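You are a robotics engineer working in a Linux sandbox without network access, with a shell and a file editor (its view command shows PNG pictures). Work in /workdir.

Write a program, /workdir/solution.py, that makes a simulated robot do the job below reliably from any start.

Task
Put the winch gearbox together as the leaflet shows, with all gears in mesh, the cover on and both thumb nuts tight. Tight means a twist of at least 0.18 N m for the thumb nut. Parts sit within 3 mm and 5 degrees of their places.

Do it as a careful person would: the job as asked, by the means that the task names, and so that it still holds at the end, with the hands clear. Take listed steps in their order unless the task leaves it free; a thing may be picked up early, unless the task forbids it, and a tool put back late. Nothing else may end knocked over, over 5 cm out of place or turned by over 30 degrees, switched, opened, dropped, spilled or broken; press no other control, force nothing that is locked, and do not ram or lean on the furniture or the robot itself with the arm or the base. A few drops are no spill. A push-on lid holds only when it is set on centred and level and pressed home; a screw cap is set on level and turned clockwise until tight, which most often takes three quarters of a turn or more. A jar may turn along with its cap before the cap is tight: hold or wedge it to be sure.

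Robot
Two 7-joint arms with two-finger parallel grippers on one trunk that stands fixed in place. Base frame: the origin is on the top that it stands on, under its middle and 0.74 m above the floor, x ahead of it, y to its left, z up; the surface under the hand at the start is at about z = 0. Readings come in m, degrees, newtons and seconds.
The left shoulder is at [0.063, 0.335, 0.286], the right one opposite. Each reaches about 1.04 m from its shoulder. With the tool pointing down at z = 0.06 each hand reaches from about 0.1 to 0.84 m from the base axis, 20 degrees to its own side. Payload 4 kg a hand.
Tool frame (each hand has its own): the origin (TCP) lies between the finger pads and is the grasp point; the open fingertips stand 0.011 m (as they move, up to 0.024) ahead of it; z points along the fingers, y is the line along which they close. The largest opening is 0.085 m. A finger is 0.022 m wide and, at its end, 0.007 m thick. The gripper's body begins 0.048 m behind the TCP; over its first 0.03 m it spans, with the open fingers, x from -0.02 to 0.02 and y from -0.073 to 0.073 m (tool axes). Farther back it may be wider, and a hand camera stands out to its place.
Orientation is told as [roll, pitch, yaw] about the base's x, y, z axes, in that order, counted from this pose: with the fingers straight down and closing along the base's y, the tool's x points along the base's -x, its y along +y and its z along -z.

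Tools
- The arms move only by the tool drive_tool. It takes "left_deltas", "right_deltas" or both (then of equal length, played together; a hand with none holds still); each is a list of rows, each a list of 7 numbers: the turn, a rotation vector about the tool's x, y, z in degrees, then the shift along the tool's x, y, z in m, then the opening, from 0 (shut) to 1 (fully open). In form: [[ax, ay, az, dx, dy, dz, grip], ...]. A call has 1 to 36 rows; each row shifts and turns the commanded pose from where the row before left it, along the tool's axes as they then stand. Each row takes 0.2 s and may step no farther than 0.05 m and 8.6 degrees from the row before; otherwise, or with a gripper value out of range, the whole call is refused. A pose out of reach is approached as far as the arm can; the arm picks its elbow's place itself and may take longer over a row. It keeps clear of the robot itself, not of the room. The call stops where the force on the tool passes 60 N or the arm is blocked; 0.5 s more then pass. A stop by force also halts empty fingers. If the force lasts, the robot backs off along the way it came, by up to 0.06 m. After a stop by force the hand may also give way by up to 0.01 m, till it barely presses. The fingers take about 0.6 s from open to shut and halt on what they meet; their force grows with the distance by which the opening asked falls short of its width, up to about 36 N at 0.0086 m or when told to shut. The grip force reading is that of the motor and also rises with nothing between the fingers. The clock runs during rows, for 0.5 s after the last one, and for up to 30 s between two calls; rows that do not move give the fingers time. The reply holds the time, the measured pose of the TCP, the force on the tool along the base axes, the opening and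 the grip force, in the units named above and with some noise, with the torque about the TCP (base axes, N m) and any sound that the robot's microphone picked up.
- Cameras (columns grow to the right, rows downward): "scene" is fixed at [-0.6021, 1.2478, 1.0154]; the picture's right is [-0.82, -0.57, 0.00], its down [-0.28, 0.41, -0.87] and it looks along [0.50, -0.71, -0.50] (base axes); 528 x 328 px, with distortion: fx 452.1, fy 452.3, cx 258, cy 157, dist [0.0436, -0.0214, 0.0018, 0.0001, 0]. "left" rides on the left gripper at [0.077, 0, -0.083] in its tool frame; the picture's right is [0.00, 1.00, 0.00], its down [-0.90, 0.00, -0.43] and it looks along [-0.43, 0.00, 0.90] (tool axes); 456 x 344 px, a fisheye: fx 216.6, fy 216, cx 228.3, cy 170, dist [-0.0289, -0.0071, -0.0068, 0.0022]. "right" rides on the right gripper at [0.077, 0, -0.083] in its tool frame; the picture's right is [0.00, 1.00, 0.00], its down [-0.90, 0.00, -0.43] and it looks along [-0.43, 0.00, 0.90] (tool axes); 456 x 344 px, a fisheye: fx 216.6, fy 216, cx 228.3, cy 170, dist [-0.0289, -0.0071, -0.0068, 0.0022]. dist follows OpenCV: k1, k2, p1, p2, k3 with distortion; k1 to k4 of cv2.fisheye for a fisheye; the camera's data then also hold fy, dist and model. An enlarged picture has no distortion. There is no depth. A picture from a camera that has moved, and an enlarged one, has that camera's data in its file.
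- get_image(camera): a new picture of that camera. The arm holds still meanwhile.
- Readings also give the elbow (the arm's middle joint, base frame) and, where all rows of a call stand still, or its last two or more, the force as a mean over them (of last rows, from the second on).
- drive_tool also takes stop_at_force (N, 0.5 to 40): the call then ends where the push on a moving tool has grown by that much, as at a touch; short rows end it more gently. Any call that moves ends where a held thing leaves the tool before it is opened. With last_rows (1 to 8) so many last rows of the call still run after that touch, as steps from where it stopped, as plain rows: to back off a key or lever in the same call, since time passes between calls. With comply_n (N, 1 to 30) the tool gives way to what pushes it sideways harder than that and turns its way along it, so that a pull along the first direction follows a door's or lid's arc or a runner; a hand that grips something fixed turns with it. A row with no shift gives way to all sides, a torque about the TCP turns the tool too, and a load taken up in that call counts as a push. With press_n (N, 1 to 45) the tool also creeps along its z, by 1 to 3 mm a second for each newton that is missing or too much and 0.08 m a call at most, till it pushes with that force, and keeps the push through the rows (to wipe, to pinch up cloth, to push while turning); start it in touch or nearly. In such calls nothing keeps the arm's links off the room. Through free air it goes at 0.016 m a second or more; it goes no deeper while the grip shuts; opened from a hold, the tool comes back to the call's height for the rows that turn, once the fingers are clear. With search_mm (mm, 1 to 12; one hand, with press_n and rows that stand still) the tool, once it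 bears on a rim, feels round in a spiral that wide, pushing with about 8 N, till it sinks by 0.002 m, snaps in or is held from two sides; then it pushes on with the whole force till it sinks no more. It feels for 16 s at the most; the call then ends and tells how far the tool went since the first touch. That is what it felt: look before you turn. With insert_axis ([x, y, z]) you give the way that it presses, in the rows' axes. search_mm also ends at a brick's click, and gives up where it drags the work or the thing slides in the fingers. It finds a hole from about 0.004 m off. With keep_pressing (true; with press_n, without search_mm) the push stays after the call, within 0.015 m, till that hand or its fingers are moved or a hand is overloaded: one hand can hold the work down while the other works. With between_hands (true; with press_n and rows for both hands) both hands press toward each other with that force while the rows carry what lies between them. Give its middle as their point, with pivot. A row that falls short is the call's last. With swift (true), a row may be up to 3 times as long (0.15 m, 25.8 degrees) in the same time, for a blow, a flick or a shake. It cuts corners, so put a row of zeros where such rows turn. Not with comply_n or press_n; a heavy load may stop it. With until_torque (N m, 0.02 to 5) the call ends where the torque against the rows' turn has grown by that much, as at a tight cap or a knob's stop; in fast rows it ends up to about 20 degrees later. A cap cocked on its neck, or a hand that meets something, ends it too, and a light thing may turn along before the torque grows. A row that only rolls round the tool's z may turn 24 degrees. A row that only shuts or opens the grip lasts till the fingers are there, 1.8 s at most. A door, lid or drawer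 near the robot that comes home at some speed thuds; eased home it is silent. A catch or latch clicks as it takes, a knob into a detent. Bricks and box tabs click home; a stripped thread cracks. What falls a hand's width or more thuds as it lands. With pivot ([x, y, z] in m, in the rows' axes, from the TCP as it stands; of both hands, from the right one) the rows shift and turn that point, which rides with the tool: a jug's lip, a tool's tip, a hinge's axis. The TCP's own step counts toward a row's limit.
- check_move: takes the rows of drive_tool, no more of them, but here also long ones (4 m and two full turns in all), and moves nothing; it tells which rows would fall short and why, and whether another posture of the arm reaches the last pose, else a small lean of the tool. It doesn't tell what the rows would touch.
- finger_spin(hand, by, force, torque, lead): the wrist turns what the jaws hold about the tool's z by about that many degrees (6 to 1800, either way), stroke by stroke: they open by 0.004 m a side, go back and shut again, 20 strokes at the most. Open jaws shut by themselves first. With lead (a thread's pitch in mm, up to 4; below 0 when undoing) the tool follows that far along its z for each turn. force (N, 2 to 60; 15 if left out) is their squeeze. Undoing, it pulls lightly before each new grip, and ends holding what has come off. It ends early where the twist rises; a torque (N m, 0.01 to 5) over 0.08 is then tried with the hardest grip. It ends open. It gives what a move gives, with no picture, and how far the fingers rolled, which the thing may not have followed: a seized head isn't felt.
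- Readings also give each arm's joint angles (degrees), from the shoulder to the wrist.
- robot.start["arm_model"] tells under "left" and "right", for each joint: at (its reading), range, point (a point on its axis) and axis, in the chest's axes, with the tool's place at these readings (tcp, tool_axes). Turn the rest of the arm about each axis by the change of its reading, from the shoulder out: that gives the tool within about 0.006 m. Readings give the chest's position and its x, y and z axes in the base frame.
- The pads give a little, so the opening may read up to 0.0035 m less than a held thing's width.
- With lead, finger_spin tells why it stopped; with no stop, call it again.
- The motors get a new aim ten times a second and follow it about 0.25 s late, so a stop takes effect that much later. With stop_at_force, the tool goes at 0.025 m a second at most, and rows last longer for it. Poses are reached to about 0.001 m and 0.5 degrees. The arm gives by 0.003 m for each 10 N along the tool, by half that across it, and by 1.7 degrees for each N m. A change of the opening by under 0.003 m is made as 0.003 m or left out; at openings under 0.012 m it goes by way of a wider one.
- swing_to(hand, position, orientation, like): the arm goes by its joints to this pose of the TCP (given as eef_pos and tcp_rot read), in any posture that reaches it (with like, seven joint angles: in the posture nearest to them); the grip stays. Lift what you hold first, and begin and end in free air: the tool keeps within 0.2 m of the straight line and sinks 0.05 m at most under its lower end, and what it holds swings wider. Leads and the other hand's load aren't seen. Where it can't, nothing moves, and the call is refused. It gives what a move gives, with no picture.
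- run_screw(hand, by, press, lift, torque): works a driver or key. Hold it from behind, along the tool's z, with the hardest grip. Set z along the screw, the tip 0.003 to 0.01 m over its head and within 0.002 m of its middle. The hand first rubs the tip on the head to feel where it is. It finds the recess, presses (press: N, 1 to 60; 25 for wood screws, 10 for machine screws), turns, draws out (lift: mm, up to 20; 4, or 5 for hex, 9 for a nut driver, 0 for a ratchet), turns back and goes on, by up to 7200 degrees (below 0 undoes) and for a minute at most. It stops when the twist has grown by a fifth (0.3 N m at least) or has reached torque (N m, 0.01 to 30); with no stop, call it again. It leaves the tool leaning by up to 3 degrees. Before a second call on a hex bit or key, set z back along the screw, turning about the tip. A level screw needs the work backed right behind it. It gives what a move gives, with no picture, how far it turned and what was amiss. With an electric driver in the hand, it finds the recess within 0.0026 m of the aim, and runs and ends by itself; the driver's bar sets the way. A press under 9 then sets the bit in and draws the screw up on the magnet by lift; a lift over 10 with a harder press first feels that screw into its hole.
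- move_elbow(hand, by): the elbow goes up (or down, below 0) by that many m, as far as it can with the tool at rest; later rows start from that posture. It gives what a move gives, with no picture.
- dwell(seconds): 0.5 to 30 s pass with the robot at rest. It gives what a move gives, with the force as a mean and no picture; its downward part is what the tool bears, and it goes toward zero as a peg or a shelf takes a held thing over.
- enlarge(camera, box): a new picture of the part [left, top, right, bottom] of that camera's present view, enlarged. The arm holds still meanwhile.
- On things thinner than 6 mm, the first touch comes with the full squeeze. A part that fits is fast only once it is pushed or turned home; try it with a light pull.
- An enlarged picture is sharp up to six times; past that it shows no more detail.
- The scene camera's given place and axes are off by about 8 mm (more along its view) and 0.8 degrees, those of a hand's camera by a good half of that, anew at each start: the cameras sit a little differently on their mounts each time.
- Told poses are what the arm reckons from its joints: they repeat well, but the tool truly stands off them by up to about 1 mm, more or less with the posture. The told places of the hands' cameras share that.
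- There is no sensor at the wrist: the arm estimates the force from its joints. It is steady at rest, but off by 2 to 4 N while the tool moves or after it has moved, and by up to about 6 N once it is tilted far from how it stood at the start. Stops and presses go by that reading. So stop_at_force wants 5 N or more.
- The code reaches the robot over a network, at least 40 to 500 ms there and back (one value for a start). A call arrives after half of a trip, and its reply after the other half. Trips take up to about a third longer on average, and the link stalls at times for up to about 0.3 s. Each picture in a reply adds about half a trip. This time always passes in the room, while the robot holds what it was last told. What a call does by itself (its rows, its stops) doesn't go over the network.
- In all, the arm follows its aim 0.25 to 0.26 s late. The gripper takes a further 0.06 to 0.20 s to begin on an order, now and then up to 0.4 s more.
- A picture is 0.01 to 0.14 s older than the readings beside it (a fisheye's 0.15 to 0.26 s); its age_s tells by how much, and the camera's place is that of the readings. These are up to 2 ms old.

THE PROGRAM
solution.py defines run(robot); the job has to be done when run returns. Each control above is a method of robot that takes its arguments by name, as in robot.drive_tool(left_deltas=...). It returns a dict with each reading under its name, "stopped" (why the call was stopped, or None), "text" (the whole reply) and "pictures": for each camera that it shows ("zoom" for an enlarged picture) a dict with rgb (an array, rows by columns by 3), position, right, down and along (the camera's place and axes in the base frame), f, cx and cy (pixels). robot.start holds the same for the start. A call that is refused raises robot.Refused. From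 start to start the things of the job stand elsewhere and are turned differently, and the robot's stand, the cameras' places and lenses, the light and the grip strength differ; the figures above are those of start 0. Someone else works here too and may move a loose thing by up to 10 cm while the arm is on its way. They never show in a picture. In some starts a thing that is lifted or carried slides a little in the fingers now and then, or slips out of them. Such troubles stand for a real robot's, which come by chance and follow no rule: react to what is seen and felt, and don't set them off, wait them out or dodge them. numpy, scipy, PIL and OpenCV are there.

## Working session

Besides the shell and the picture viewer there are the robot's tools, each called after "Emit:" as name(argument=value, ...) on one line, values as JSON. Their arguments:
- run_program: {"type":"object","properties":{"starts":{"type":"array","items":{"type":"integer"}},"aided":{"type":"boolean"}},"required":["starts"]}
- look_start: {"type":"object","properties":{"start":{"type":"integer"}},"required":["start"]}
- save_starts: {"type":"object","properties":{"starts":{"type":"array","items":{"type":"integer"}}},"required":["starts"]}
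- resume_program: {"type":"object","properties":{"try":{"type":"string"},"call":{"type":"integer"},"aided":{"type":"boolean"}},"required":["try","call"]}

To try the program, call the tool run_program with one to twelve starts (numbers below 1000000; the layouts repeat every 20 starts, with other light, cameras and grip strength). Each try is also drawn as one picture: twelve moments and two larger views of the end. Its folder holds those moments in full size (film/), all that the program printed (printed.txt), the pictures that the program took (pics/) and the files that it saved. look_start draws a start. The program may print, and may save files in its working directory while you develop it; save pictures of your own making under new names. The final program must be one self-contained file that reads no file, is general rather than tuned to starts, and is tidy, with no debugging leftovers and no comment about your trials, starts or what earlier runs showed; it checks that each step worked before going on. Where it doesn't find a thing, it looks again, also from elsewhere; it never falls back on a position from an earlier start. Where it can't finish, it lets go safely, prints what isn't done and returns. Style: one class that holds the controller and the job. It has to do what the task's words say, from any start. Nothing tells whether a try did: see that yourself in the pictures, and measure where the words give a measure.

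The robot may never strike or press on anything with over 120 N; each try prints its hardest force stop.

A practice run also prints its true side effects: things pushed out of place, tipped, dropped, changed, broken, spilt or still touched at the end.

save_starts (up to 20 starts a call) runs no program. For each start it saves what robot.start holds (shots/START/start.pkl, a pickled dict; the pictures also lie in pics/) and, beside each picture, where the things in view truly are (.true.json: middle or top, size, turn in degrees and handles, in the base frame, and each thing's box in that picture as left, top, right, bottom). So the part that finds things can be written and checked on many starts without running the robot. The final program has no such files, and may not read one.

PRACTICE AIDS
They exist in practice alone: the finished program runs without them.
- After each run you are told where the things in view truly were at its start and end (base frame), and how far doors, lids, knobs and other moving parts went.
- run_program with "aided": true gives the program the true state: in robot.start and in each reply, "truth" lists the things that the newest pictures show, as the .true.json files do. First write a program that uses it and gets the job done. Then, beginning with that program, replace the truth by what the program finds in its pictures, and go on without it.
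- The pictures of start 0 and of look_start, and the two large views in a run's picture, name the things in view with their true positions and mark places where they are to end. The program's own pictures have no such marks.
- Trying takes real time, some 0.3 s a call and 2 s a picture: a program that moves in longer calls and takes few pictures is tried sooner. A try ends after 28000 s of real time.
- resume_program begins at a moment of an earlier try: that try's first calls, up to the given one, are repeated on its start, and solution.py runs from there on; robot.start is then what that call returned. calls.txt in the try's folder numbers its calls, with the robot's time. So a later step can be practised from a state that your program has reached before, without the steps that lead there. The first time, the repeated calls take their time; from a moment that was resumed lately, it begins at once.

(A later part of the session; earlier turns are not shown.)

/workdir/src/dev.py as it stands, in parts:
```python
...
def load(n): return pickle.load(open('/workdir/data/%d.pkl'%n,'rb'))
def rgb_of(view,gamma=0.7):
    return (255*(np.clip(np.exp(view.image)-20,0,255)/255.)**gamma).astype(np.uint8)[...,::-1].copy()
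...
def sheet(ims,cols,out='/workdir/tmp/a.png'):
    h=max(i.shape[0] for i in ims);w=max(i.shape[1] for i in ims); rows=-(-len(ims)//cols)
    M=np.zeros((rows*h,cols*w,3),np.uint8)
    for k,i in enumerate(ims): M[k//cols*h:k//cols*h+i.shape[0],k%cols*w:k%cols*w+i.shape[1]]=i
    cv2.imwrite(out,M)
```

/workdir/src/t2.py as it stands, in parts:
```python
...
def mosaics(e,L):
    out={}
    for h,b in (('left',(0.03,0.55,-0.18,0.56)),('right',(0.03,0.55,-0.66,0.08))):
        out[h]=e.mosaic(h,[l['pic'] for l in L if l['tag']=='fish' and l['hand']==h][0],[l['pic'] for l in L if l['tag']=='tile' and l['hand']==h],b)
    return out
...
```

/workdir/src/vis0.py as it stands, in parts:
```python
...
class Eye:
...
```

View /workdir/tmp/a.png

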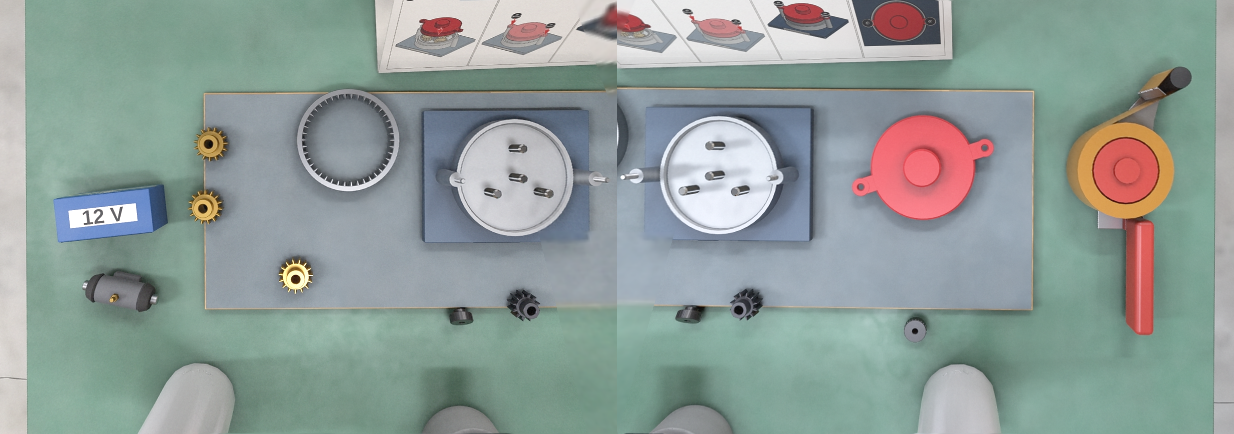

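```bash
cd /workdir; ls; ls src tools data runs; cat src/vis0.py
```

```text
data
pics
runs
shots
solution.py
src
start0
tmp
tools
data:
20.pkl
21.pkl
22.pkl
23.pkl
24.pkl
25.pkl
26.pkl
27.pkl
28.pkl
29.pkl
30.pkl
31.pkl
32.pkl
33.pkl
34.pkl
35.pkl
36.pkl
37.pkl
38.pkl
39.pkl
mounts.pkl

runs:
002_start1
003_start1
004_start1
005_start1
006_start1
007_start1
008_start1
009_start1
010_start1
011_start1
012_start1
013_start20
013_start36
013_start38
014_start1
015_start20
015_start21
015_start22
015_start23
015_start24
015_start25
015_start26
015_start27
015_start28
015_start29
015_start30
015_start31
016_start32
016_start33
016_start34
016_start35
016_start36
016_start37
016_start39

src:
dev.py
t1.py
t2.py
vis0.py

tools:
base0.py
geo.py
job13.py
mont.py
showlog.py
summ.py
import os
os.environ['OPENBLAS_NUM_THREADS']='1'
from types import SimpleNamespace
import cv2
import numpy as np
from scipy.spatial.transform import Rotation
MM = 1e-3
DEG = np.pi / 180
UP = np.array([0.0, 0.0, 1.0])

def pose(place=(0, 0, 0), turn=(0, 0, 0)):
    out = np.eye(4)
    out[:3, :3] = turn if np.ndim(turn) == 2 else cv2.Rodrigues(np.array(turn, float))[0]
    out[:3, 3] = place
    return out
def carry(frame, points):
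    return np.asarray(points) @ frame[:3, :3].T + frame[:3, 3]
def local(frame, points):
    return (np.asarray(points) - frame[:3, 3]) @ frame[:3, :3]
def unit(v):
    return v / (np.linalg.norm(v, axis=-1, keepdims=True) + 1e-12)
def polar(r, a, z=0.0):
    return np.stack(np.broadcast_arrays(r * np.cos(a), r * np.sin(a), z), -1)

def shape(solids, circles, lines=(), step=1.2, teeth=0, walls=None):
    points, tangents, ids = [], [], []
    for x, y, r, z in circles:
        a = np.linspace(0, 2 * np.pi, max(12, int(2 * np.pi * r / step)), endpoint=False)
        points.append(polar(r, a, z) + [x, y, 0]); tangents.append(polar(1, a + np.pi / 2)); ids+= [len(points)-1]*len(a)
    for p, q in lines:
        p, q = np.array(p, float), np.array(q, float)
        n = max(2, round(np.linalg.norm(q - p) / step))
        points.append(p + np.outer((np.arange(n) + 0.5) / n, q - p)); tangents.append(np.tile(unit(q - p), (n, 1))); ids+= [len(points)-1]*n
    solids = np.array(solids, float).reshape(-1,6) * MM
    return SimpleNamespace(points=np.vstack(points) * MM, tangents=np.vstack(tangents), solids=solids, step=step * MM, teeth=teeth, ids=np.array(ids),
        walls=solids if walls is None else solids[walls], circles=circles, lines=lines)

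def ridges(n, r0, r1, z, w=0.4):
    out=[]
    for a in np.arange(n)*2*np.pi/n:
        for s in (-w,w):
            o=polar(s,a+np.pi/2)
            out.append((polar(r0,a,z)+o,polar(r1,a,z)+o))
    return out
def gear(n, hub, root, tip):
    lines=ridges(n,root+0.3,tip-0.2,16)+ridges(n,root+0.3,tip-0.2,0)+[(polar(tip,a,1),polar(tip,a,15)) for a in np.arange(n)*2*np.pi/n]
    return shape([(0,0,5,hub,16,27),(0,0,5,tip-1,0,16)],[(0,0,hub-0.2,26.8),(0,0,5.2,26.8),(0,0,hub,16),(0,0,root-0.2,15.8),(0,0,root-0.2,0.2),(0,0,5.3,0.2)],lines,1.2,n,[0])
PINS=[polar(33.75,a*DEG) for a in (0,120,240)]+[np.zeros(3)]
def rect(x,y,z): 
    c=[(x,y,z),(-x,y,z),(-x,-y,z),(x,-y,z)]
    return [(c[i-1],c[i]) for i in range(4)]
def shapes():
    return dict(
    planet=gear(15,11,15.6,20.5), sun=gear(12,9.25,11.9,17),
    nut=shape([(0,0,3.2,13.3,5,15),(0,0,3.2,7,0,5)],[(0,0,13,14.8),(0,0,3.3,14.8),(0,0,13,5.2),(0,0,6.9,0.1),(0,0,3.4,0.1),(0,0,7,5)],step=1.0),
    ring=shape([(0,0,50.5,61.75,0,16)],[(0,0,61.5,15.8),(0,0,55.8,15.8),(0,0,61.5,0.2)],ridges(42,50.3,55.3,16),2.5,42),
    cover=shape([(0,0,0,22,18,34),(0,0,0,62,0,18),(77.5,0,3.7,10,13,18),(-77.5,0,3.7,10,13,18)],
        [(0,0,21.8,33.8),(0,0,22,18),(0,0,61.8,17.8),(0,0,61.8,0.2)]+[(x,0,r,18) for x in (77.5,-77.5) for r in (3.7,10)],
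        [((s*62,y,18),(s*72,y,18)) for s in (1,-1) for y in (9,-9)],2.,2,[0,1]),
    case=shape([(0,0,0,68,12,28),(0,0,62.2,68,28,34)]+[(p[0],p[1],0,4.75,28,53) for p in PINS]+[(0,y,0,r,z0,z1) for y in (77.5,-77.5) for r,z0,z1 in ((8,12,58),(3,58,77))],
        [(0,0,68,34),(0,0,64.3,34),(0,0,62.2,28)]+[(p[0],p[1],3.5,53) for p in PINS]+[(0,y,8,58) for y in (77.5,-77.5)],rect(80,100,12),2.5,0,list(range(2,10))),
    board=shape([],[],rect(135,370,12),6.))

class Eye:
    def __init__(self):
        cv2.setNumThreads(1)
        self.shapes=shapes(); self.mount={'left':np.eye(4),'right':np.eye(4)}
    @staticmethod
    def told(pic):
        u,_,vt=np.linalg.svd(np.stack([pic['right'],pic['down'],pic['along']],1))
        return pose(pic['position'],u@vt)
    def view(self,hand,told,image,f,centre,swivel=np.eye(4),blockers=()):
        """image: log rgb"""
        soft=cv2.GaussianBlur(image,(0,0),0.8)
        gx,gy=(cv2.Sobel(soft,cv2.CV_32F,*d) for d in ((1,0),(0,1)))
        xx,yy,xy=(np.einsum('ijk,ijk->ij',a,b) for a,b in ((gx,gx),(gy,gy),(gx,gy)))
        energy=xx+yy
        floor=max(8*float(np.median(energy[::3,::3])),0.02)
        return SimpleNamespace(hand=hand,told=told,swivel=swivel,f=f,centre=np.array(centre,float),image=image,floor=floor,blockers=list(blockers),
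            tensor=cv2.merge([xx,2*xy,yy]),field=cv2.merge([xx-yy,2*xy])/(energy+floor)[...,None])
    def from_pic(self,hand,pic,blockers=()):
        return self.view(hand,self.told(pic),np.log(pic['rgb'].astype(np.float32)+20),pic['f'],(pic['cx'],pic['cy']),blockers=blockers)
    def camera(self,view): return view.told@self.mount[view.hand]@view.swivel
    def project(self,view,points):
        q=local(self.camera(view),points)
        return view.centre+view.f*q[...,:2]/q[...,2:],q[...,2]
    def rays(self,view,pixels):
        flat=(np.asarray(pixels)-view.centre)/view.f
        return np.concatenate([flat,np.ones_like(flat[...,:1])],-1)@self.camera(view)[:3,:3].T
    def on_plane(self,view,pixels,z):
        eye,d=self.camera(view)[:3,3],self.rays(view,pixels)
        return eye+d*(z-eye[2])/d[...,2:]
    @staticmethod
    def hidden(points,eye,solids,inset=0.4*MM):
        x,y,r0,r1,z0,z1=solids.T[:,:,None]
        d=eye-points
        a,b=((z-points[:,2])/(d[:,2]+1e-9) for z in (z0+inset,z1-inset))
        lo,hi=np.maximum(np.minimum(a,b),0),np.minimum(np.maximum(a,b),1)
        ox,oy=points[:,0]-x,points[:,1]-y
        near=np.clip(-(ox*d[:,0]+oy*d[:,1])/(d[:,0]**2+d[:,1]**2+1e-12),lo,hi)
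        rn,ra,rb=(np.hypot(ox+t*d[:,0],oy+t*d[:,1]) for t in (near,lo,hi))
        return ((lo<hi)&(rn<r1-inset)&((np.maximum(ra,rb)>r0+inset)|(r0==0))).any(0)
    def edges(self,kind,at,view):
        """visible edge samples: world points, pixels, pixel normals, depth"""
        s=self.shapes[kind]; eye=self.camera(view)[:3,3]; seen_from=local(at,eye)
        points,tangents,ids=[s.points],[s.tangents],[s.ids]
        for k,(x,y,_,r,z0,z1) in enumerate(s.walls):
            dx,dy=seen_from[0]-x,seen_from[1]-y
            if np.hypot(dx,dy)>r+0.15*abs(seen_from[2]):
                z=np.arange(z0+s.step/2,z1,s.step)
                for side in (-1,1):
                    points.append(polar(r,np.arctan2(dy,dx)+side*np.arccos(r/np.hypot(dx,dy)),z)+[x,y,0]); tangents.append(np.tile(UP,(len(z),1))); ids.append(np.full(len(z),1000+k))
        points,tangents,ids=np.vstack(points),np.vstack(tangents),np.concatenate(ids)
        keep=~self.hidden(points,seen_from,s.solids)
        points,tangents,ids=carry(at,points[keep]),tangents[keep]@at[:3,:3].T,ids[keep]
        pixels,depth=self.project(view,points)
        along=self.project(view,points+tangents*MM)[0]-pixels
        keep=(depth>0.02)&(pixels>3).all(1)&(pixels<np.array(view.field.shape[1::-1])-4).all(1)&(np.linalg.norm(along,axis=1)*depth/view.f>0.3*MM)
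        for frame,solids in view.blockers:
            keep&=~self.hidden(local(frame,points),local(frame,eye),solids,0.)
        self.ids=ids[keep]
        return points[keep],pixels[keep],unit(along[keep])[:,::-1]*[1,-1],depth[keep]
    @staticmethod
    def sample(image,pixels):
        return cv2.remap(image,pixels.astype(np.float32),None,cv2.INTER_LINEAR)
    def match(self,kind,at,view,reach):
        points,pixels,normals,depth=self.edges(kind,at,view)
        if len(points)<8: return np.zeros((0,3)),np.zeros((0,3)),np.zeros(0),np.zeros(0)
        size=np.median(depth)/view.f; span=max(reach/size,1.5)
        steps=np.arange(-int(span)-2,int(span)+3)
        t=self.sample(view.tensor,pixels[:,None]+normals[:,None]*steps[:,None])
        nx,ny=normals.T[:,:,None]
        across=np.maximum(t[...,0]*nx*nx+t[...,1]*nx*ny+t[...,2]*ny*ny,0); total=t[...,0]+t[...,2]
        g=np.sqrt(across); clean=np.maximum(2*across-total,0)/(total+view.floor)
        peak=(g[:,1:-1]>=g[:,:-2])&(g[:,1:-1]>g[:,2:])
        merit=peak*clean[:,1:-1]*np.sqrt(g[:,1:-1])*np.exp(-(steps[1:-1]/span)**2)
        best=merit.argmax(1)+1; i=np.arange(len(best))
        a,b,c=g[i,best-1],g[i,best],g[i,best+1]
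        offset=steps[best]+np.clip(0.5*(a-c)/(a-2*b+c-1e-9),-0.5,0.5)
        found=pixels+normals*offset[:,None]
        planes=unit(np.cross(self.rays(view,found),self.rays(view,found+normals[:,::-1]*[1,-1])))
        self.dbg=(pixels,found,normals)
        return points,planes,clean[i,best]*peak[i,best-1],np.full(len(i),max(size,0.2*MM))
    def fit(self,kind,at,views,reaches=(2,1.2,0.7,0.5),slack=None):
        slack=np.array(slack if slack is not None else [5*MM]*3+[10*DEG]*3+[0]*6)
        moved=np.zeros(12); hand=views[0].hand; s=self.shapes[kind]
        for reach in reaches:
            rows,errors,weights,sizes=[],[],[],[]
            for view in views:
                points,planes,weight,size=self.match(kind,at,view,reach*MM)
                cam=view.told@self.mount[view.hand]; sight=points-cam[:3,3]
                rows.append(np.hstack([planes,np.cross(points-at[:3,3],planes),-planes@cam[:3,:3],np.cross(planes,sight)@cam[:3,:3]]))
                errors.append((planes*sight).sum(1)); weights.append(weight); sizes.append(size)
            rows,errors,weights,sizes=np.vstack(rows)*slack,np.concatenate(errors),np.concatenate(weights),np.concatenate(sizes)
            step=np.zeros(12)
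            for _ in range(4):
                w=weights/(1+((errors+rows@step)/np.maximum(0.4*reach*MM,0.6*sizes))**2)/sizes**2*0.3
                step=-np.linalg.solve((rows.T*w)@rows+np.eye(12),(rows.T*w)@errors+moved)
            moved+=step; step=step*slack
            at=pose(at[:3,3]+step[:3],pose(turn=step[3:6])[:3,:3]@at[:3,:3])
            self.mount[hand]=self.mount[hand]@pose(step[6:9],step[9:])
        return at
    def score(self,kind,at,view):
        _,pixels,normals,_=self.edges(kind,at,view)
        if len(pixels)<8: return 0.,0.
        f=self.sample(view.field,pixels[None])[0]
        s=f[:,0]*(normals[:,0]**2-normals[:,1]**2)+f[:,1]*2*normals[:,0]*normals[:,1]
        self.s=s
        return float(s.mean()),float((s-0.2).sum()*self.shapes[kind].step/MM)
    def mosaic(self,hand,wide,tiles,bounds,size=0.6*MM,z=0.02):
        told=self.told(wide); x0,x1,y0,y1=bounds
        axes=np.array([[0,-1,0],[-1,0,0],[0,0,-1.]])
        swivel=pose(turn=told[:3,:3].T@axes)
        eye=told[:3,3]; f=(eye[2]-z)/size; centre=np.array([y1-eye[1],x1-eye[0]])/size
        u,v=np.meshgrid(np.arange((y1-y0)/size,dtype=np.float32),np.arange((x1-x0)/size,dtype=np.float32))
        rays=np.stack([(u-centre[0])/f,(v-centre[1])/f,np.ones_like(u)],-1).astype(np.float32)@swivel[:3,:3].T.astype(np.float32)
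        side=np.hypot(rays[...,0],rays[...,1])+1e-9; a=np.arctan2(side,rays[...,2])
        k=a*np.polyval(np.float32([*wide['dist'][::-1],1]),a*a)/side
        image=self.sample(np.log(wide['rgb'].astype(np.float32)+20),rays[...,:2]*k[...,None]*np.float32([wide['f'],wide['fy']])+np.float32([wide['cx'],wide['cy']]))
        flat=rays[...,:2]/np.maximum(rays[...,2:],0.05)
        total,weight=image*1e-3,np.full(u.shape,1e-3,np.float32)
        for tile in tiles:
            at=flat*np.float32(tile['f'])+np.float32([tile['cx'],tile['cy']])
            w=np.clip((np.minimum(at,np.float32(tile['rgb'].shape[1::-1])-1-at).min(2)-2)/25,0,1)**2*(tile['f']/600)**4
            patch=self.sample(np.log(tile['rgb'].astype(np.float32)+20),at); inside=w>0
            patch+=np.median((image-patch)[inside][::50],axis=0)
            total+=patch*w[...,None]; weight+=w
        return self.view(hand,told,total/weight[...,None],f,centre,swivel)
```

```bash
cd /workdir; cat src/dev.py; echo ------; cat src/t1.py; echo ------; cat src/t2.py; echo -----; cat tools/base0.py; echo -----; cat tools/job13.py
```

```text
import sys,pickle,json,numpy as np,cv2
sys.path.insert(0,'/workdir/src')
LAY=json.load(open('/workdir/tmp/layouts.json'))
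KIND={'planet gear':'planet','sun gear':'sun','thumb nut':'nut','ring gear':'ring','gear cover':'cover','winch gear case':'case','winch board':'board'}
def load(n): return pickle.load(open('/workdir/data/%d.pkl'%n,'rb'))
def rgb_of(view,gamma=0.7):
    return (255*(np.clip(np.exp(view.image)-20,0,255)/255.)**gamma).astype(np.uint8)[...,::-1].copy()
def overlay(e,view,items,scale=1.,box=None,text=''):
    im=rgb_of(view); x0,y0,x1,y1=box or (0,0,im.shape[1],im.shape[0]); x0=max(x0,0);y0=max(y0,0)
    im=cv2.resize(im[y0:y1,x0:x1],None,fx=scale,fy=scale,interpolation=cv2.INTER_CUBIC if scale>=1 else cv2.INTER_AREA)
    for kind,at in items:
        for u in e.edges(kind,at,view)[1]:
            x,y=np.round((u-[x0,y0]+.5)*scale-.5).astype(int)
            if 0<=x<im.shape[1] and 0<=y<im.shape[0]: im[y:y+2,x:x+2]=(255,0,255) if kind!='cover' else (255,255,0)
    cv2.putText(im,text,(3,12),0,0.42,(0,255,255))
    return im
def sheet(ims,cols,out='/workdir/tmp/a.png'):
    h=max(i.shape[0] for i in ims);w=max(i.shape[1] for i in ims); rows=-(-len(ims)//cols)
    M=np.zeros((rows*h,cols*w,3),np.uint8)
    for k,i in enumerate(ims): M[k//cols*h:k//cols*h+i.shape[0],k%cols*w:k%cols*w+i.shape[1]]=i
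    cv2.imwrite(out,M)
------
from vis0 import *
from dev import *
import time
ims=[]
for n in range(20,40):
    L=load(n); e=Eye(); c=[t for t in LAY[n-20] if t['name']=='winch gear case'][0]['centre']
    for h in ('right','left'):
        V=[e.from_pic(h,l['pic']) for l in L if l['tag']=='case' and l['hand']==h]
        at=pose([c[0],c[1],0.012]); t=time.time()
        at=e.fit('case',at,V,(8,6,4,3,2,1.5,1,0.7,0.7),[5*MM,5*MM,0,0,0,2*DEG]+[5*MM]*3+[0.6*DEG]*3)
        m=e.mount[h]
        single=[(e.fit('case',at,[v],(1,0.7,0.7),[5*MM,5*MM,5*MM,0,0,2*DEG]+[0]*6)[:3,3]-at[:3,3])/MM for v in V]
        print(n,h[0],np.round((at[:3,3]-[c[0],c[1],0.012])/MM,1)[:2],'%.2f'%np.degrees(np.arctan2(at[1,0],at[0,0])),np.round(m[:3,3]/MM,1),np.round(Rotation.from_matrix(m[:3,:3]).as_rotvec(degrees=True),2),[round(e.score('case',at,v)[0],2) for v in V],np.round(np.abs(single).max(0),2),'%.2fs'%(time.time()-t))
        if n in(20,23) and h=='right': ims+=[overlay(e,v,[('case',at)],1.6,text=str(n)) for v in V[:2]]
sheet(ims,2)
------
from vis0 import *
from dev import *
import time
def mosaics(e,L):
    out={}
    for h,b in (('left',(0.03,0.55,-0.18,0.56)),('right',(0.03,0.55,-0.66,0.08))):
        out[h]=e.mosaic(h,[l['pic'] for l in L if l['tag']=='fish' and l['hand']==h][0],[l['pic'] for l in L if l['tag']=='tile' and l['hand']==h],b)
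    return out
def dims(e,kind,obs):
    s=e.shapes[kind]; acc={}
    for at,v,m in obs:
        e.mount[v.hand]=m
        P,N,w,_=e.match(kind,at,v,0.9*MM); ids=e.ids
        if len(P)==0: continue
        err=(N*(P-e.camera(v)[:3,3])).sum(1)/MM; Q=local(at,P)/MM; Nl=N@at[:3,:3]
        for i in np.unique(ids):
            k=ids==i
            if i<len(s.circles): c=np.array([*s.circles[i][:2],0]); key=('c',abs(c[0])>0 or abs(c[1])>0,*s.circles[i][2:]); rad=unit((Q[k]-c)*[1,1,0])
            elif i>=1000: c=np.array([*s.walls[i-1000][:2],0])/MM; key=('w',round(s.walls[i-1000][3]/MM,2)); rad=unit((Q[k]-c)*[1,1,0])
            else:
                p,q=map(np.array,s.lines[i-len(s.circles)]); d=unit(q-p); mid=(p+q)/2*[1,1,0]
                n=unit(mid) if abs(d[2])>.9 else np.cross(d,UP); 
                if abs(d[2])<.9 and n@mid<0: n=-n
                key=('l',round(float(n@mid),2),round(float(p[2]),1),round(abs(d[2]))); rad=np.tile(n,(k.sum(),1))
            acc.setdefault(key,[]).append(np.c_[(Nl[k]*rad).sum(1),Nl[k,2],err[k],w[k]])
    for key,a in acc.items():
        a=np.vstack(a); x=np.zeros(2)
        for _ in range(20):
            r=a[:,2]+a[:,:2]@x; w=a[:,3]/(1+(r/0.2)**2); x=-np.linalg.solve((a[:,:2].T*w)@a[:,:2]+np.eye(2)*0.003*w.sum(),(a[:,:2].T*w)@a[:,2])
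        print(kind,key,'n',len(a),'dr %.2f dz %.2f'%tuple(x),'mad %.2f'%np.median(abs(r[a[:,3]>0.2])),'clean %.2f'%a[:,3].mean())
if __name__=='__main__':
    obs=[]; M={}
    for n in range(20,40):
        L=load(n); e=Eye(); c=[t for t in LAY[n-20] if t['name']=='winch gear case'][0]['centre']
        t=time.time(); mo=mosaics(e,L); t=time.time()-t
        if n==20: sheet([rgb_of(mo[h])[::2,::2] for h in mo],2)
        for h in ('right','left'):
            V=[e.from_pic(h,l['pic']) for l in L if l['tag']=='case' and l['hand']==h]
            at=pose([c[0],c[1],0.012]); sl=[5*MM,5*MM,0,0,0,2*DEG]+[5*MM,5*MM,8*MM]+[0.6*DEG]*3
            at=e.fit('case',at,V,(8,6,4,3,2,1.5,1),sl)
            far=e.fit('case',at,[mo[h]],(4,3,2,1.5,1),[5*MM,5*MM,9*MM,0,0,2*DEG]+[0]*6)
            at2=e.fit('case',at,V+[mo[h]],(4,3,2,1.5,1,0.7,0.7),sl); m=e.mount[h]
            single=[(e.fit('case',at2,[v],(1,0.7,0.7),[5*MM,5*MM,5*MM,0,0,2*DEG]+[0]*6)[:3,3]-at2[:3,3])/MM for v in V]
            print(n,h[0],'far',np.round((far[:3,3]-at[:3,3])/MM,1),'joint',np.round((at2[:3,3]-[c[0],c[1],0.012])/MM,1)[:2],'%.2f'%np.degrees(np.arctan2(at2[1,0],at2[0,0])),np.round(m[:3,3]/MM,1),np.round(Rotation.from_matrix(m[:3,:3]).as_rotvec(degrees=True),2),np.round(np.abs(single).max(0),2),'%.1fs'%t)
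            obs+=[(at2,v,m) for v in V]; M[n,h]=m
    pickle.dump(M,open('/workdir/data/mounts.pkl','wb'))
    dims(e,'case',obs)
-----
import numpy as np, pickle, time, os
from scipy.spatial.transform import Rotation as Rot
R0=np.diag([-1.,1.,-1.])
def rpy(r,p,y): return Rot.from_euler('xyz',[r,p,y],degrees=True).as_matrix()@R0
class B:
    def __init__(s,robot):
        s.r=robot; s.last=robot.start; s.grip={'left':1.,'right':1.}; s.log=[]
        s.lens=robot.start['pictures']
        if 'left' not in s.lens:
            s.lens={h:robot.get_image(camera=h)['pictures'][h] for h in ('left','right')}
        if 'left_eef_pos' not in s.last: s.last=robot.dwell(seconds=0.5)
        s.cmd={h:s.pose(h) for h in ('left','right')}
    def pose(s,h): return np.array(s.last[h+'_eef_pos']),rpy(*s.last[h+'_tcp_rot'])
    def rows(s,h,p1,R1,step=0.045,ang=8.,start=None):
        p0,Ra=start or s.cmd[h]; p1=np.array(p1,float)
        rv=Rot.from_matrix(Ra.T@R1).as_rotvec()
        n=int(max(np.ceil(np.linalg.norm(p1-p0)/step),np.ceil(np.degrees(np.linalg.norm(rv))/ang),1))
        out=[]
        for k in range(n):
            Rk=Ra@Rot.from_rotvec(rv*k/n).as_matrix()
            out.append([*map(float,np.degrees(rv/n)),*map(float,Rk.T@(p1-p0)/n),s.grip[h]])
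        return out
    def go(s,h,p1,R1,step=0.045,ang=8.,hold=0,v=True,**kw):
        rows=s.rows(h,p1,R1,step,ang)+[[0,0,0,0,0,0,s.grip[h]]]*hold
        t=time.time()
        for i in range(0,len(rows),36):
            s.last=s.r.drive_tool(**{h+'_deltas':rows[i:i+36]},**kw)
            if s.last['stopped']: break
        p,R=s.pose(h)
        s.cmd[h]=(np.array(p1,float),R1)
        if s.last['stopped'] or np.linalg.norm(p-p1)>0.002: s.cmd[h]=(p,R)
        if v and (kw or s.extra() or np.linalg.norm(p-p1)>0.002): print('go',h,np.round(p1,4),'err mm',np.round((p-p1)*1e3,1),np.round(np.degrees(Rot.from_matrix(R@R1.T).as_rotvec()),2),'F',s.last[h+'_wrist_force'],'t',s.last['clock'],s.last[h+'_finger_gap'],np.round(s.last[h+'_joint angles']).astype(int),s.extra())
        return s.last
    def fingers(s,h,g):
        s.grip[h]=g
        s.last=s.r.drive_tool(**{h+'_deltas':[[0,0,0,0,0,0,g]]})
        print('grip',g,s.last[h+'_finger_gap'],s.last[h+'_gripper_force'],s.last['stopped'],s.last[h+'_wrist_force'],s.last[h+'_torque'])
    def pix(s,h,P):
        p,R=s.pose(h); c=p+R@[0.077,0,-0.083]
        A=R@np.array([[0,1,0],[-0.902,0,-0.4318],[-0.4318,0,0.902]]).T
        q=A.T@(np.array(P)-c); th=np.arctan2(np.hypot(q[0],q[1]),q[2]); m=s.lens[h]
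        d=m['dist']; td=th*(1+d[0]*th**2+d[1]*th**4+d[2]*th**6+d[3]*th**8); n=np.hypot(q[0],q[1])+1e-12
        return np.array([m['cx']+m['f']*td*q[0]/n,m['cy']+m['fy']*td*q[1]/n]),np.linalg.norm(q)
    def zoom(s,h,P,rad,tag=''):
        u,d=s.pix(h,P); w=rad/d*s.lens[h]['f']
        H,W=344,456
        box=[int(max(u[0]-w,0)),int(max(u[1]-w,0)),int(min(u[0]+w,W)),int(min(u[1]+w,H))]
        t=time.time(); r=s.r.enlarge(camera=h,box=box)
        z=r['pictures']['zoom']
        s.log.append(dict(tag=tag,hand=h,pic=z,P=P,last={k:v for k,v in s.last.items() if k not in('pictures',)},truth=r.get('truth')))
        return z
    def save(s): pickle.dump(s.log,open('log.pkl','wb'))
    def extra(s):
        return [l for l in s.last['text'].split('\n') if not l.startswith(('stops so far','left_','right_','clock','chest','left joints','right joints'))]
    def truth(s,name):
        print('   TRUTH',[(t['centre'],t['yaw'],t['tilt']) for t in s.last.get('truth',[]) if t['name']==name])
    def see(s,h,P,rad,tag,name=None):
        s.zoom(h,P,rad,tag)
        if name: print('   TRUTH',tag,[(t['centre'],t['yaw'],t['tilt']) for t in s.log[-1]['truth'] if t['name']==name])
    def where(s,name,near):
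        T=[t for t in s.r.get_image(camera='scene')['truth'] if t['name']==name]
        t=min(T,key=lambda t:np.linalg.norm(np.array(t['centre'][:2])-near[:2])); return np.array(t['centre']),t['yaw']
V=lambda *a: np.array(a,float)
def run(robot):
    b=B(robot)
    try: job(b,robot)
    finally: b.save()
-----
CASES=[([0.184, -0.072, 0.026], [0.342, -0.05, 0.051]), ([0.183, -0.007, 0.026], [0.342, -0.1, 0.051]), ([0.163, -0.063, 0.02], [0.342, -0.05, 0.051]), ([0.164, 0.02, 0.02], [0.342, -0.05, 0.051]), ([0.197, -0.266, 0.026], [0.342, -0.15, 0.051]), ([0.134, -0.182, 0.014], [0.342, -0.05, 0.051]), ([0.191, 0.231, 0.026], [0.342, 0.0, 0.051]), ([0.196, 0.018, 0.026], [0.342, -0.1, 0.051]), ([0.214, -0.146, 0.026], [0.342, -0.05, 0.051]), ([0.222, -0.113, 0.026], [0.342, -0.15, 0.051]), ([0.151, -0.268, 0.014], [0.342, -0.15, 0.051]), ([0.128, 0.075, 0.026], [0.292, 0.0, 0.051]), ([0.197, 0.207, 0.026], [0.342, -0.15, 0.051]), ([0.158, -0.215, 0.014], [0.342, -0.15, 0.051]), ([0.184, -0.259, 0.026], [0.342, -0.15, 0.051]), ([0.161, 0.134, 0.019], [0.342, -0.15, 0.051]), ([0.092, -0.224, 0.014], [0.292, -0.15, 0.051]), ([0.197, 0.277, 0.026], [0.342, -0.05, 0.051]), ([0.138, -0.269, 0.026], [0.292, -0.2, 0.051]), ([0.178, -0.029, 0.026], [0.342, -0.15, 0.051])]
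def tighten(b,robot):
    h='left'; T=V(0.342,-0.1775,0)
    def d(tag,rows,**kw):
        t=time.time(); c=b.last['clock']; b.last=l=robot.drive_tool(left_deltas=rows,**kw)
        print(tag,'real %.1f sim %.1f'%(time.time()-t,l['clock']-c),l[h+'_eef_pos'],l[h+'_tcp_rot'],l[h+'_finger_gap'],l[h+'_wrist_force'],l[h+'_torque'],np.round(l[h+'_joint angles']).astype(int),[x[:200] for x in b.extra()],[x for x in l['text'].split('\n') if 'allow' in x],[(t['centre'],t['yaw'],t['tilt']) for t in l['truth'] if t['name']in('thumb nut','winch gear case')],flush=True)
    def back(deg,z):
        p,R=b.cmd[h]; n=int(np.ceil(deg/24))
        d('back',[[0,0,-deg/n,0,0,0,0.42]]*n)
    d('open',[[0,0,0,0,0,0,0.42]]); b.grip[h]=0.42
    b.cmd[h]=b.pose(h)
    b.go(h,T+[0,0,0.1080],rpy(0,0,90))
    d('back',[[0,0,-24,0,0,0,0.42]]*8)
    for k in range(6):
        d('shut',[[0,0,0,0,0,0,0.28]])
        d('turn',[[0,0,24,0,0,0.000067,0.28]]*16,until_torque=0.25)
        if b.last['stopped']: break
        d('open',[[0,0,0,0,0,0,0.42]]+[[0,0,-24,0,0,0,0.42]]*16)
    d('hold',[[0,0,0,0,0,0,0.28]]*2)
    d('open',[[0,0,0,0,0,0,0.42]])
    t=time.time(); b.last=l=robot.finger_spin(hand=h,by=60,lead=1.0,torque=0.3)
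    print('spin',time.time()-t,l['text'],[t for t in l['truth'] if t['name']in('thumb nut','winch gear case')])

def roll_to(b,h,p,yaw,tilt=(0,0)):
    """go with unwrapped yaw"""
    p0,R0_=b.cmd[h]; y0=b.yaw[h]
    n=int(max(np.ceil(np.linalg.norm(p-p0)/0.045),np.ceil(abs(yaw-y0)/8.),1)); rows=[]
    for k in range(n):
        Rk=rpy(0,0,y0+(yaw-y0)*k/n)
        rows.append([0,0,-(yaw-y0)/n,*map(float,Rk.T@(p-p0)/n),b.grip[h]])
    rows+=[[0,0,0,0,0,0,b.grip[h]]]*2
    t=time.time()
    for i in range(0,len(rows),36): b.last=b.r.drive_tool(**{h+'_deltas':rows[i:i+36]})
    b.cmd[h]=(p,rpy(0,0,yaw)); b.yaw[h]=yaw
    if b.extra(): print(h,p,yaw,'n',n,'real %.1f'%(time.time()-t),b.last[h+'_eef_pos'],b.last[h+'_tcp_rot'],np.round(b.last[h+'_joint angles']).astype(int),b.extra(),flush=True)

def tile(b,h,x0,x1,y0,y1,tag):
    U=np.array([b.pix(h,[x,y,0.02])[0] for x in np.linspace(x0,x1,3) for y in np.linspace(y0,y1,3)])
    box=[int(max(U[:,0].min(),0)),int(max(U[:,1].min(),0)),int(min(U[:,0].max(),456)),int(min(U[:,1].max(),344))]
    r=b.r.enlarge(camera=h,box=box)
    b.log.append(dict(tag=tag,hand=h,pic=r['pictures']['zoom'],box=box,last={k:v for k,v in b.last.items() if k!='pictures'},truth=r.get('truth')))

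def survey(b,robot):
    b.yaw={}
    for h in ('left','right'):
        p,R=b.pose(h); j7=b.last[h+'_joint angles'][6]*(1 if h=='left' else -1)
        b.yaw[h]=0. if j7>0 else 360.
        b.cmd[h]=(p,rpy(0,0,0))
    truth=list(robot.start['truth'])
    for h,y in (('left',0.2),('right',-0.32)):
        roll_to(b,h,V(0.30,y,0.45),180)
    for h,ys in (('left',(-0.08,0.12,0.32)),('right',(-0.64,-0.44,-0.24))):
        r=robot.get_image(camera=h); b.log.append(dict(tag='fish',hand=h,pic=r['pictures'][h],last={k:v for k,v in b.last.items() if k!='pictures'},truth=r.get('truth')))
        for y in ys:
            for x in (0.04,0.28): tile(b,h,x,x+0.26,y,y+0.24,'tile')
    truth=[t for l in b.log for t in l['truth']]
    sun=V(*[t for t in truth if t['name']=='sun gear'][0]['centre']); case=V(*min(CASES,key=lambda c:np.linalg.norm(sun-c[0]))[1])
    for h,s in (('right',-1),('left',1)):
        base=180+s*-70
        for dyaw,z,off in ((-70*s,0.22,0.0),(0,0.17,0.03),(70*s,0.22,0.0)):
            yaw=base+dyaw; c=rpy(0,0,yaw)[:,0]
            roll_to(b,h,V(case[0],case[1],z)-off*c,yaw)
            b.zoom(h,case,0.10,'case')
        for name in ('planet gear','sun gear','thumb nut','ring gear','gear cover'):
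            seen=[]
            for t in truth:
                P=V(*t['centre']) if 'centre' in t else None
                if t['name']==name and all(np.linalg.norm(P-q)>0.01 for q in seen):
                    seen.append(P)
                    if (P[1]-case[1])*s>=0 and (t['tilt']>5 or name in('ring gear','gear cover','sun gear') or name=='thumb nut'):
                        yaw=180-s*40
                        roll_to(b,h,V(max(P[0],0.2),P[1],0.23),yaw)
                        b.zoom(h,P,{'ring gear':0.08,'gear cover':0.1}.get(name,0.035),name)
        roll_to(b,h,V(0.40,s*0.45,0.32),180-s*40)
def job(b,robot):
    t=time.time(); print('began',time.ctime())
    (tighten if robot.start['clock']>10 else survey)(b,robot)
    print('ended',time.ctime(),time.time()-t)
```

```bash
cd /workdir; cat > src/t3.py <<'E'
from vis0 import *
from dev import *
from t2 import mosaics
M=pickle.load(open('/workdir/data/mounts.pkl','rb'))
ims=[]
for n in map(int,sys.argv[1:]):
    L=load(n); e=Eye(); e.mount={h:M[n,h] for h in e.mount}
    mo=mosaics(e,L)
    ims+=[cv2.resize(rgb_of(mo[h]),None,fx=.62,fy=.62,interpolation=cv2.INTER_AREA) for h in mo]
sheet(ims,2)
E
cd src; python3 t3.py 20 26; python3 - <<'E'
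import json
L=json.load(open('/workdir/tmp/layouts.json'))
for t in L[0]: print(t)
E
```

```text
{'name': 'ring gear', 'centre': [0.387, 0.142, 0.02], 'yaw': -95.0, 'tilt': 0}
{'name': 'sun gear', 'centre': [0.184, -0.072, 0.026], 'yaw': 75.0, 'tilt': 0}
{'name': 'planet gear', 'centre': [0.383, 0.308, 0.026], 'yaw': 56.0, 'tilt': 0}
{'name': 'planet gear', 'centre': [0.307, 0.315, 0.026], 'yaw': -145.0, 'tilt': 0}
{'name': 'planet gear', 'centre': [0.223, 0.206, 0.026], 'yaw': -38.0, 'tilt': 0}
{'name': 'gear cover', 'centre': [0.352, -0.285, 0.029], 'yaw': -72.0, 'tilt': 0}
{'name': 'thumb nut', 'centre': [0.152, -0.276, 0.008], 'yaw': -47.0, 'tilt': 0}
{'name': 'thumb nut', 'centre': [0.168, 0.002, 0.012], 'yaw': 90.0, 'tilt': 54}
{'name': 'winch gear case', 'centre': [0.342, -0.05, 0.051], 'yaw': -90.0, 'tilt': 0}
{'name': 'winch leaflet', 'centre': [0.575, -0.106, 0.133], 'yaw': -88.0, 'tilt': 0}
{'name': 'ignition coil box', 'centre': [0.302, 0.425, 0.028], 'yaw': -84.0, 'tilt': 0}
{'name': 'winch board', 'centre': [0.312, -0.05, 0.006], 'yaw': -90.0, 'tilt': 0}
{'name': 'brake cylinder', 'centre': [0.202, 0.42, 0.023], 'yaw': -102.0, 'tilt': 0}
{'name': 'disc sander plug', 'centre': [0.8, 0.092, 0.2], 'yaw': 180.0, 'tilt': 90}
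```

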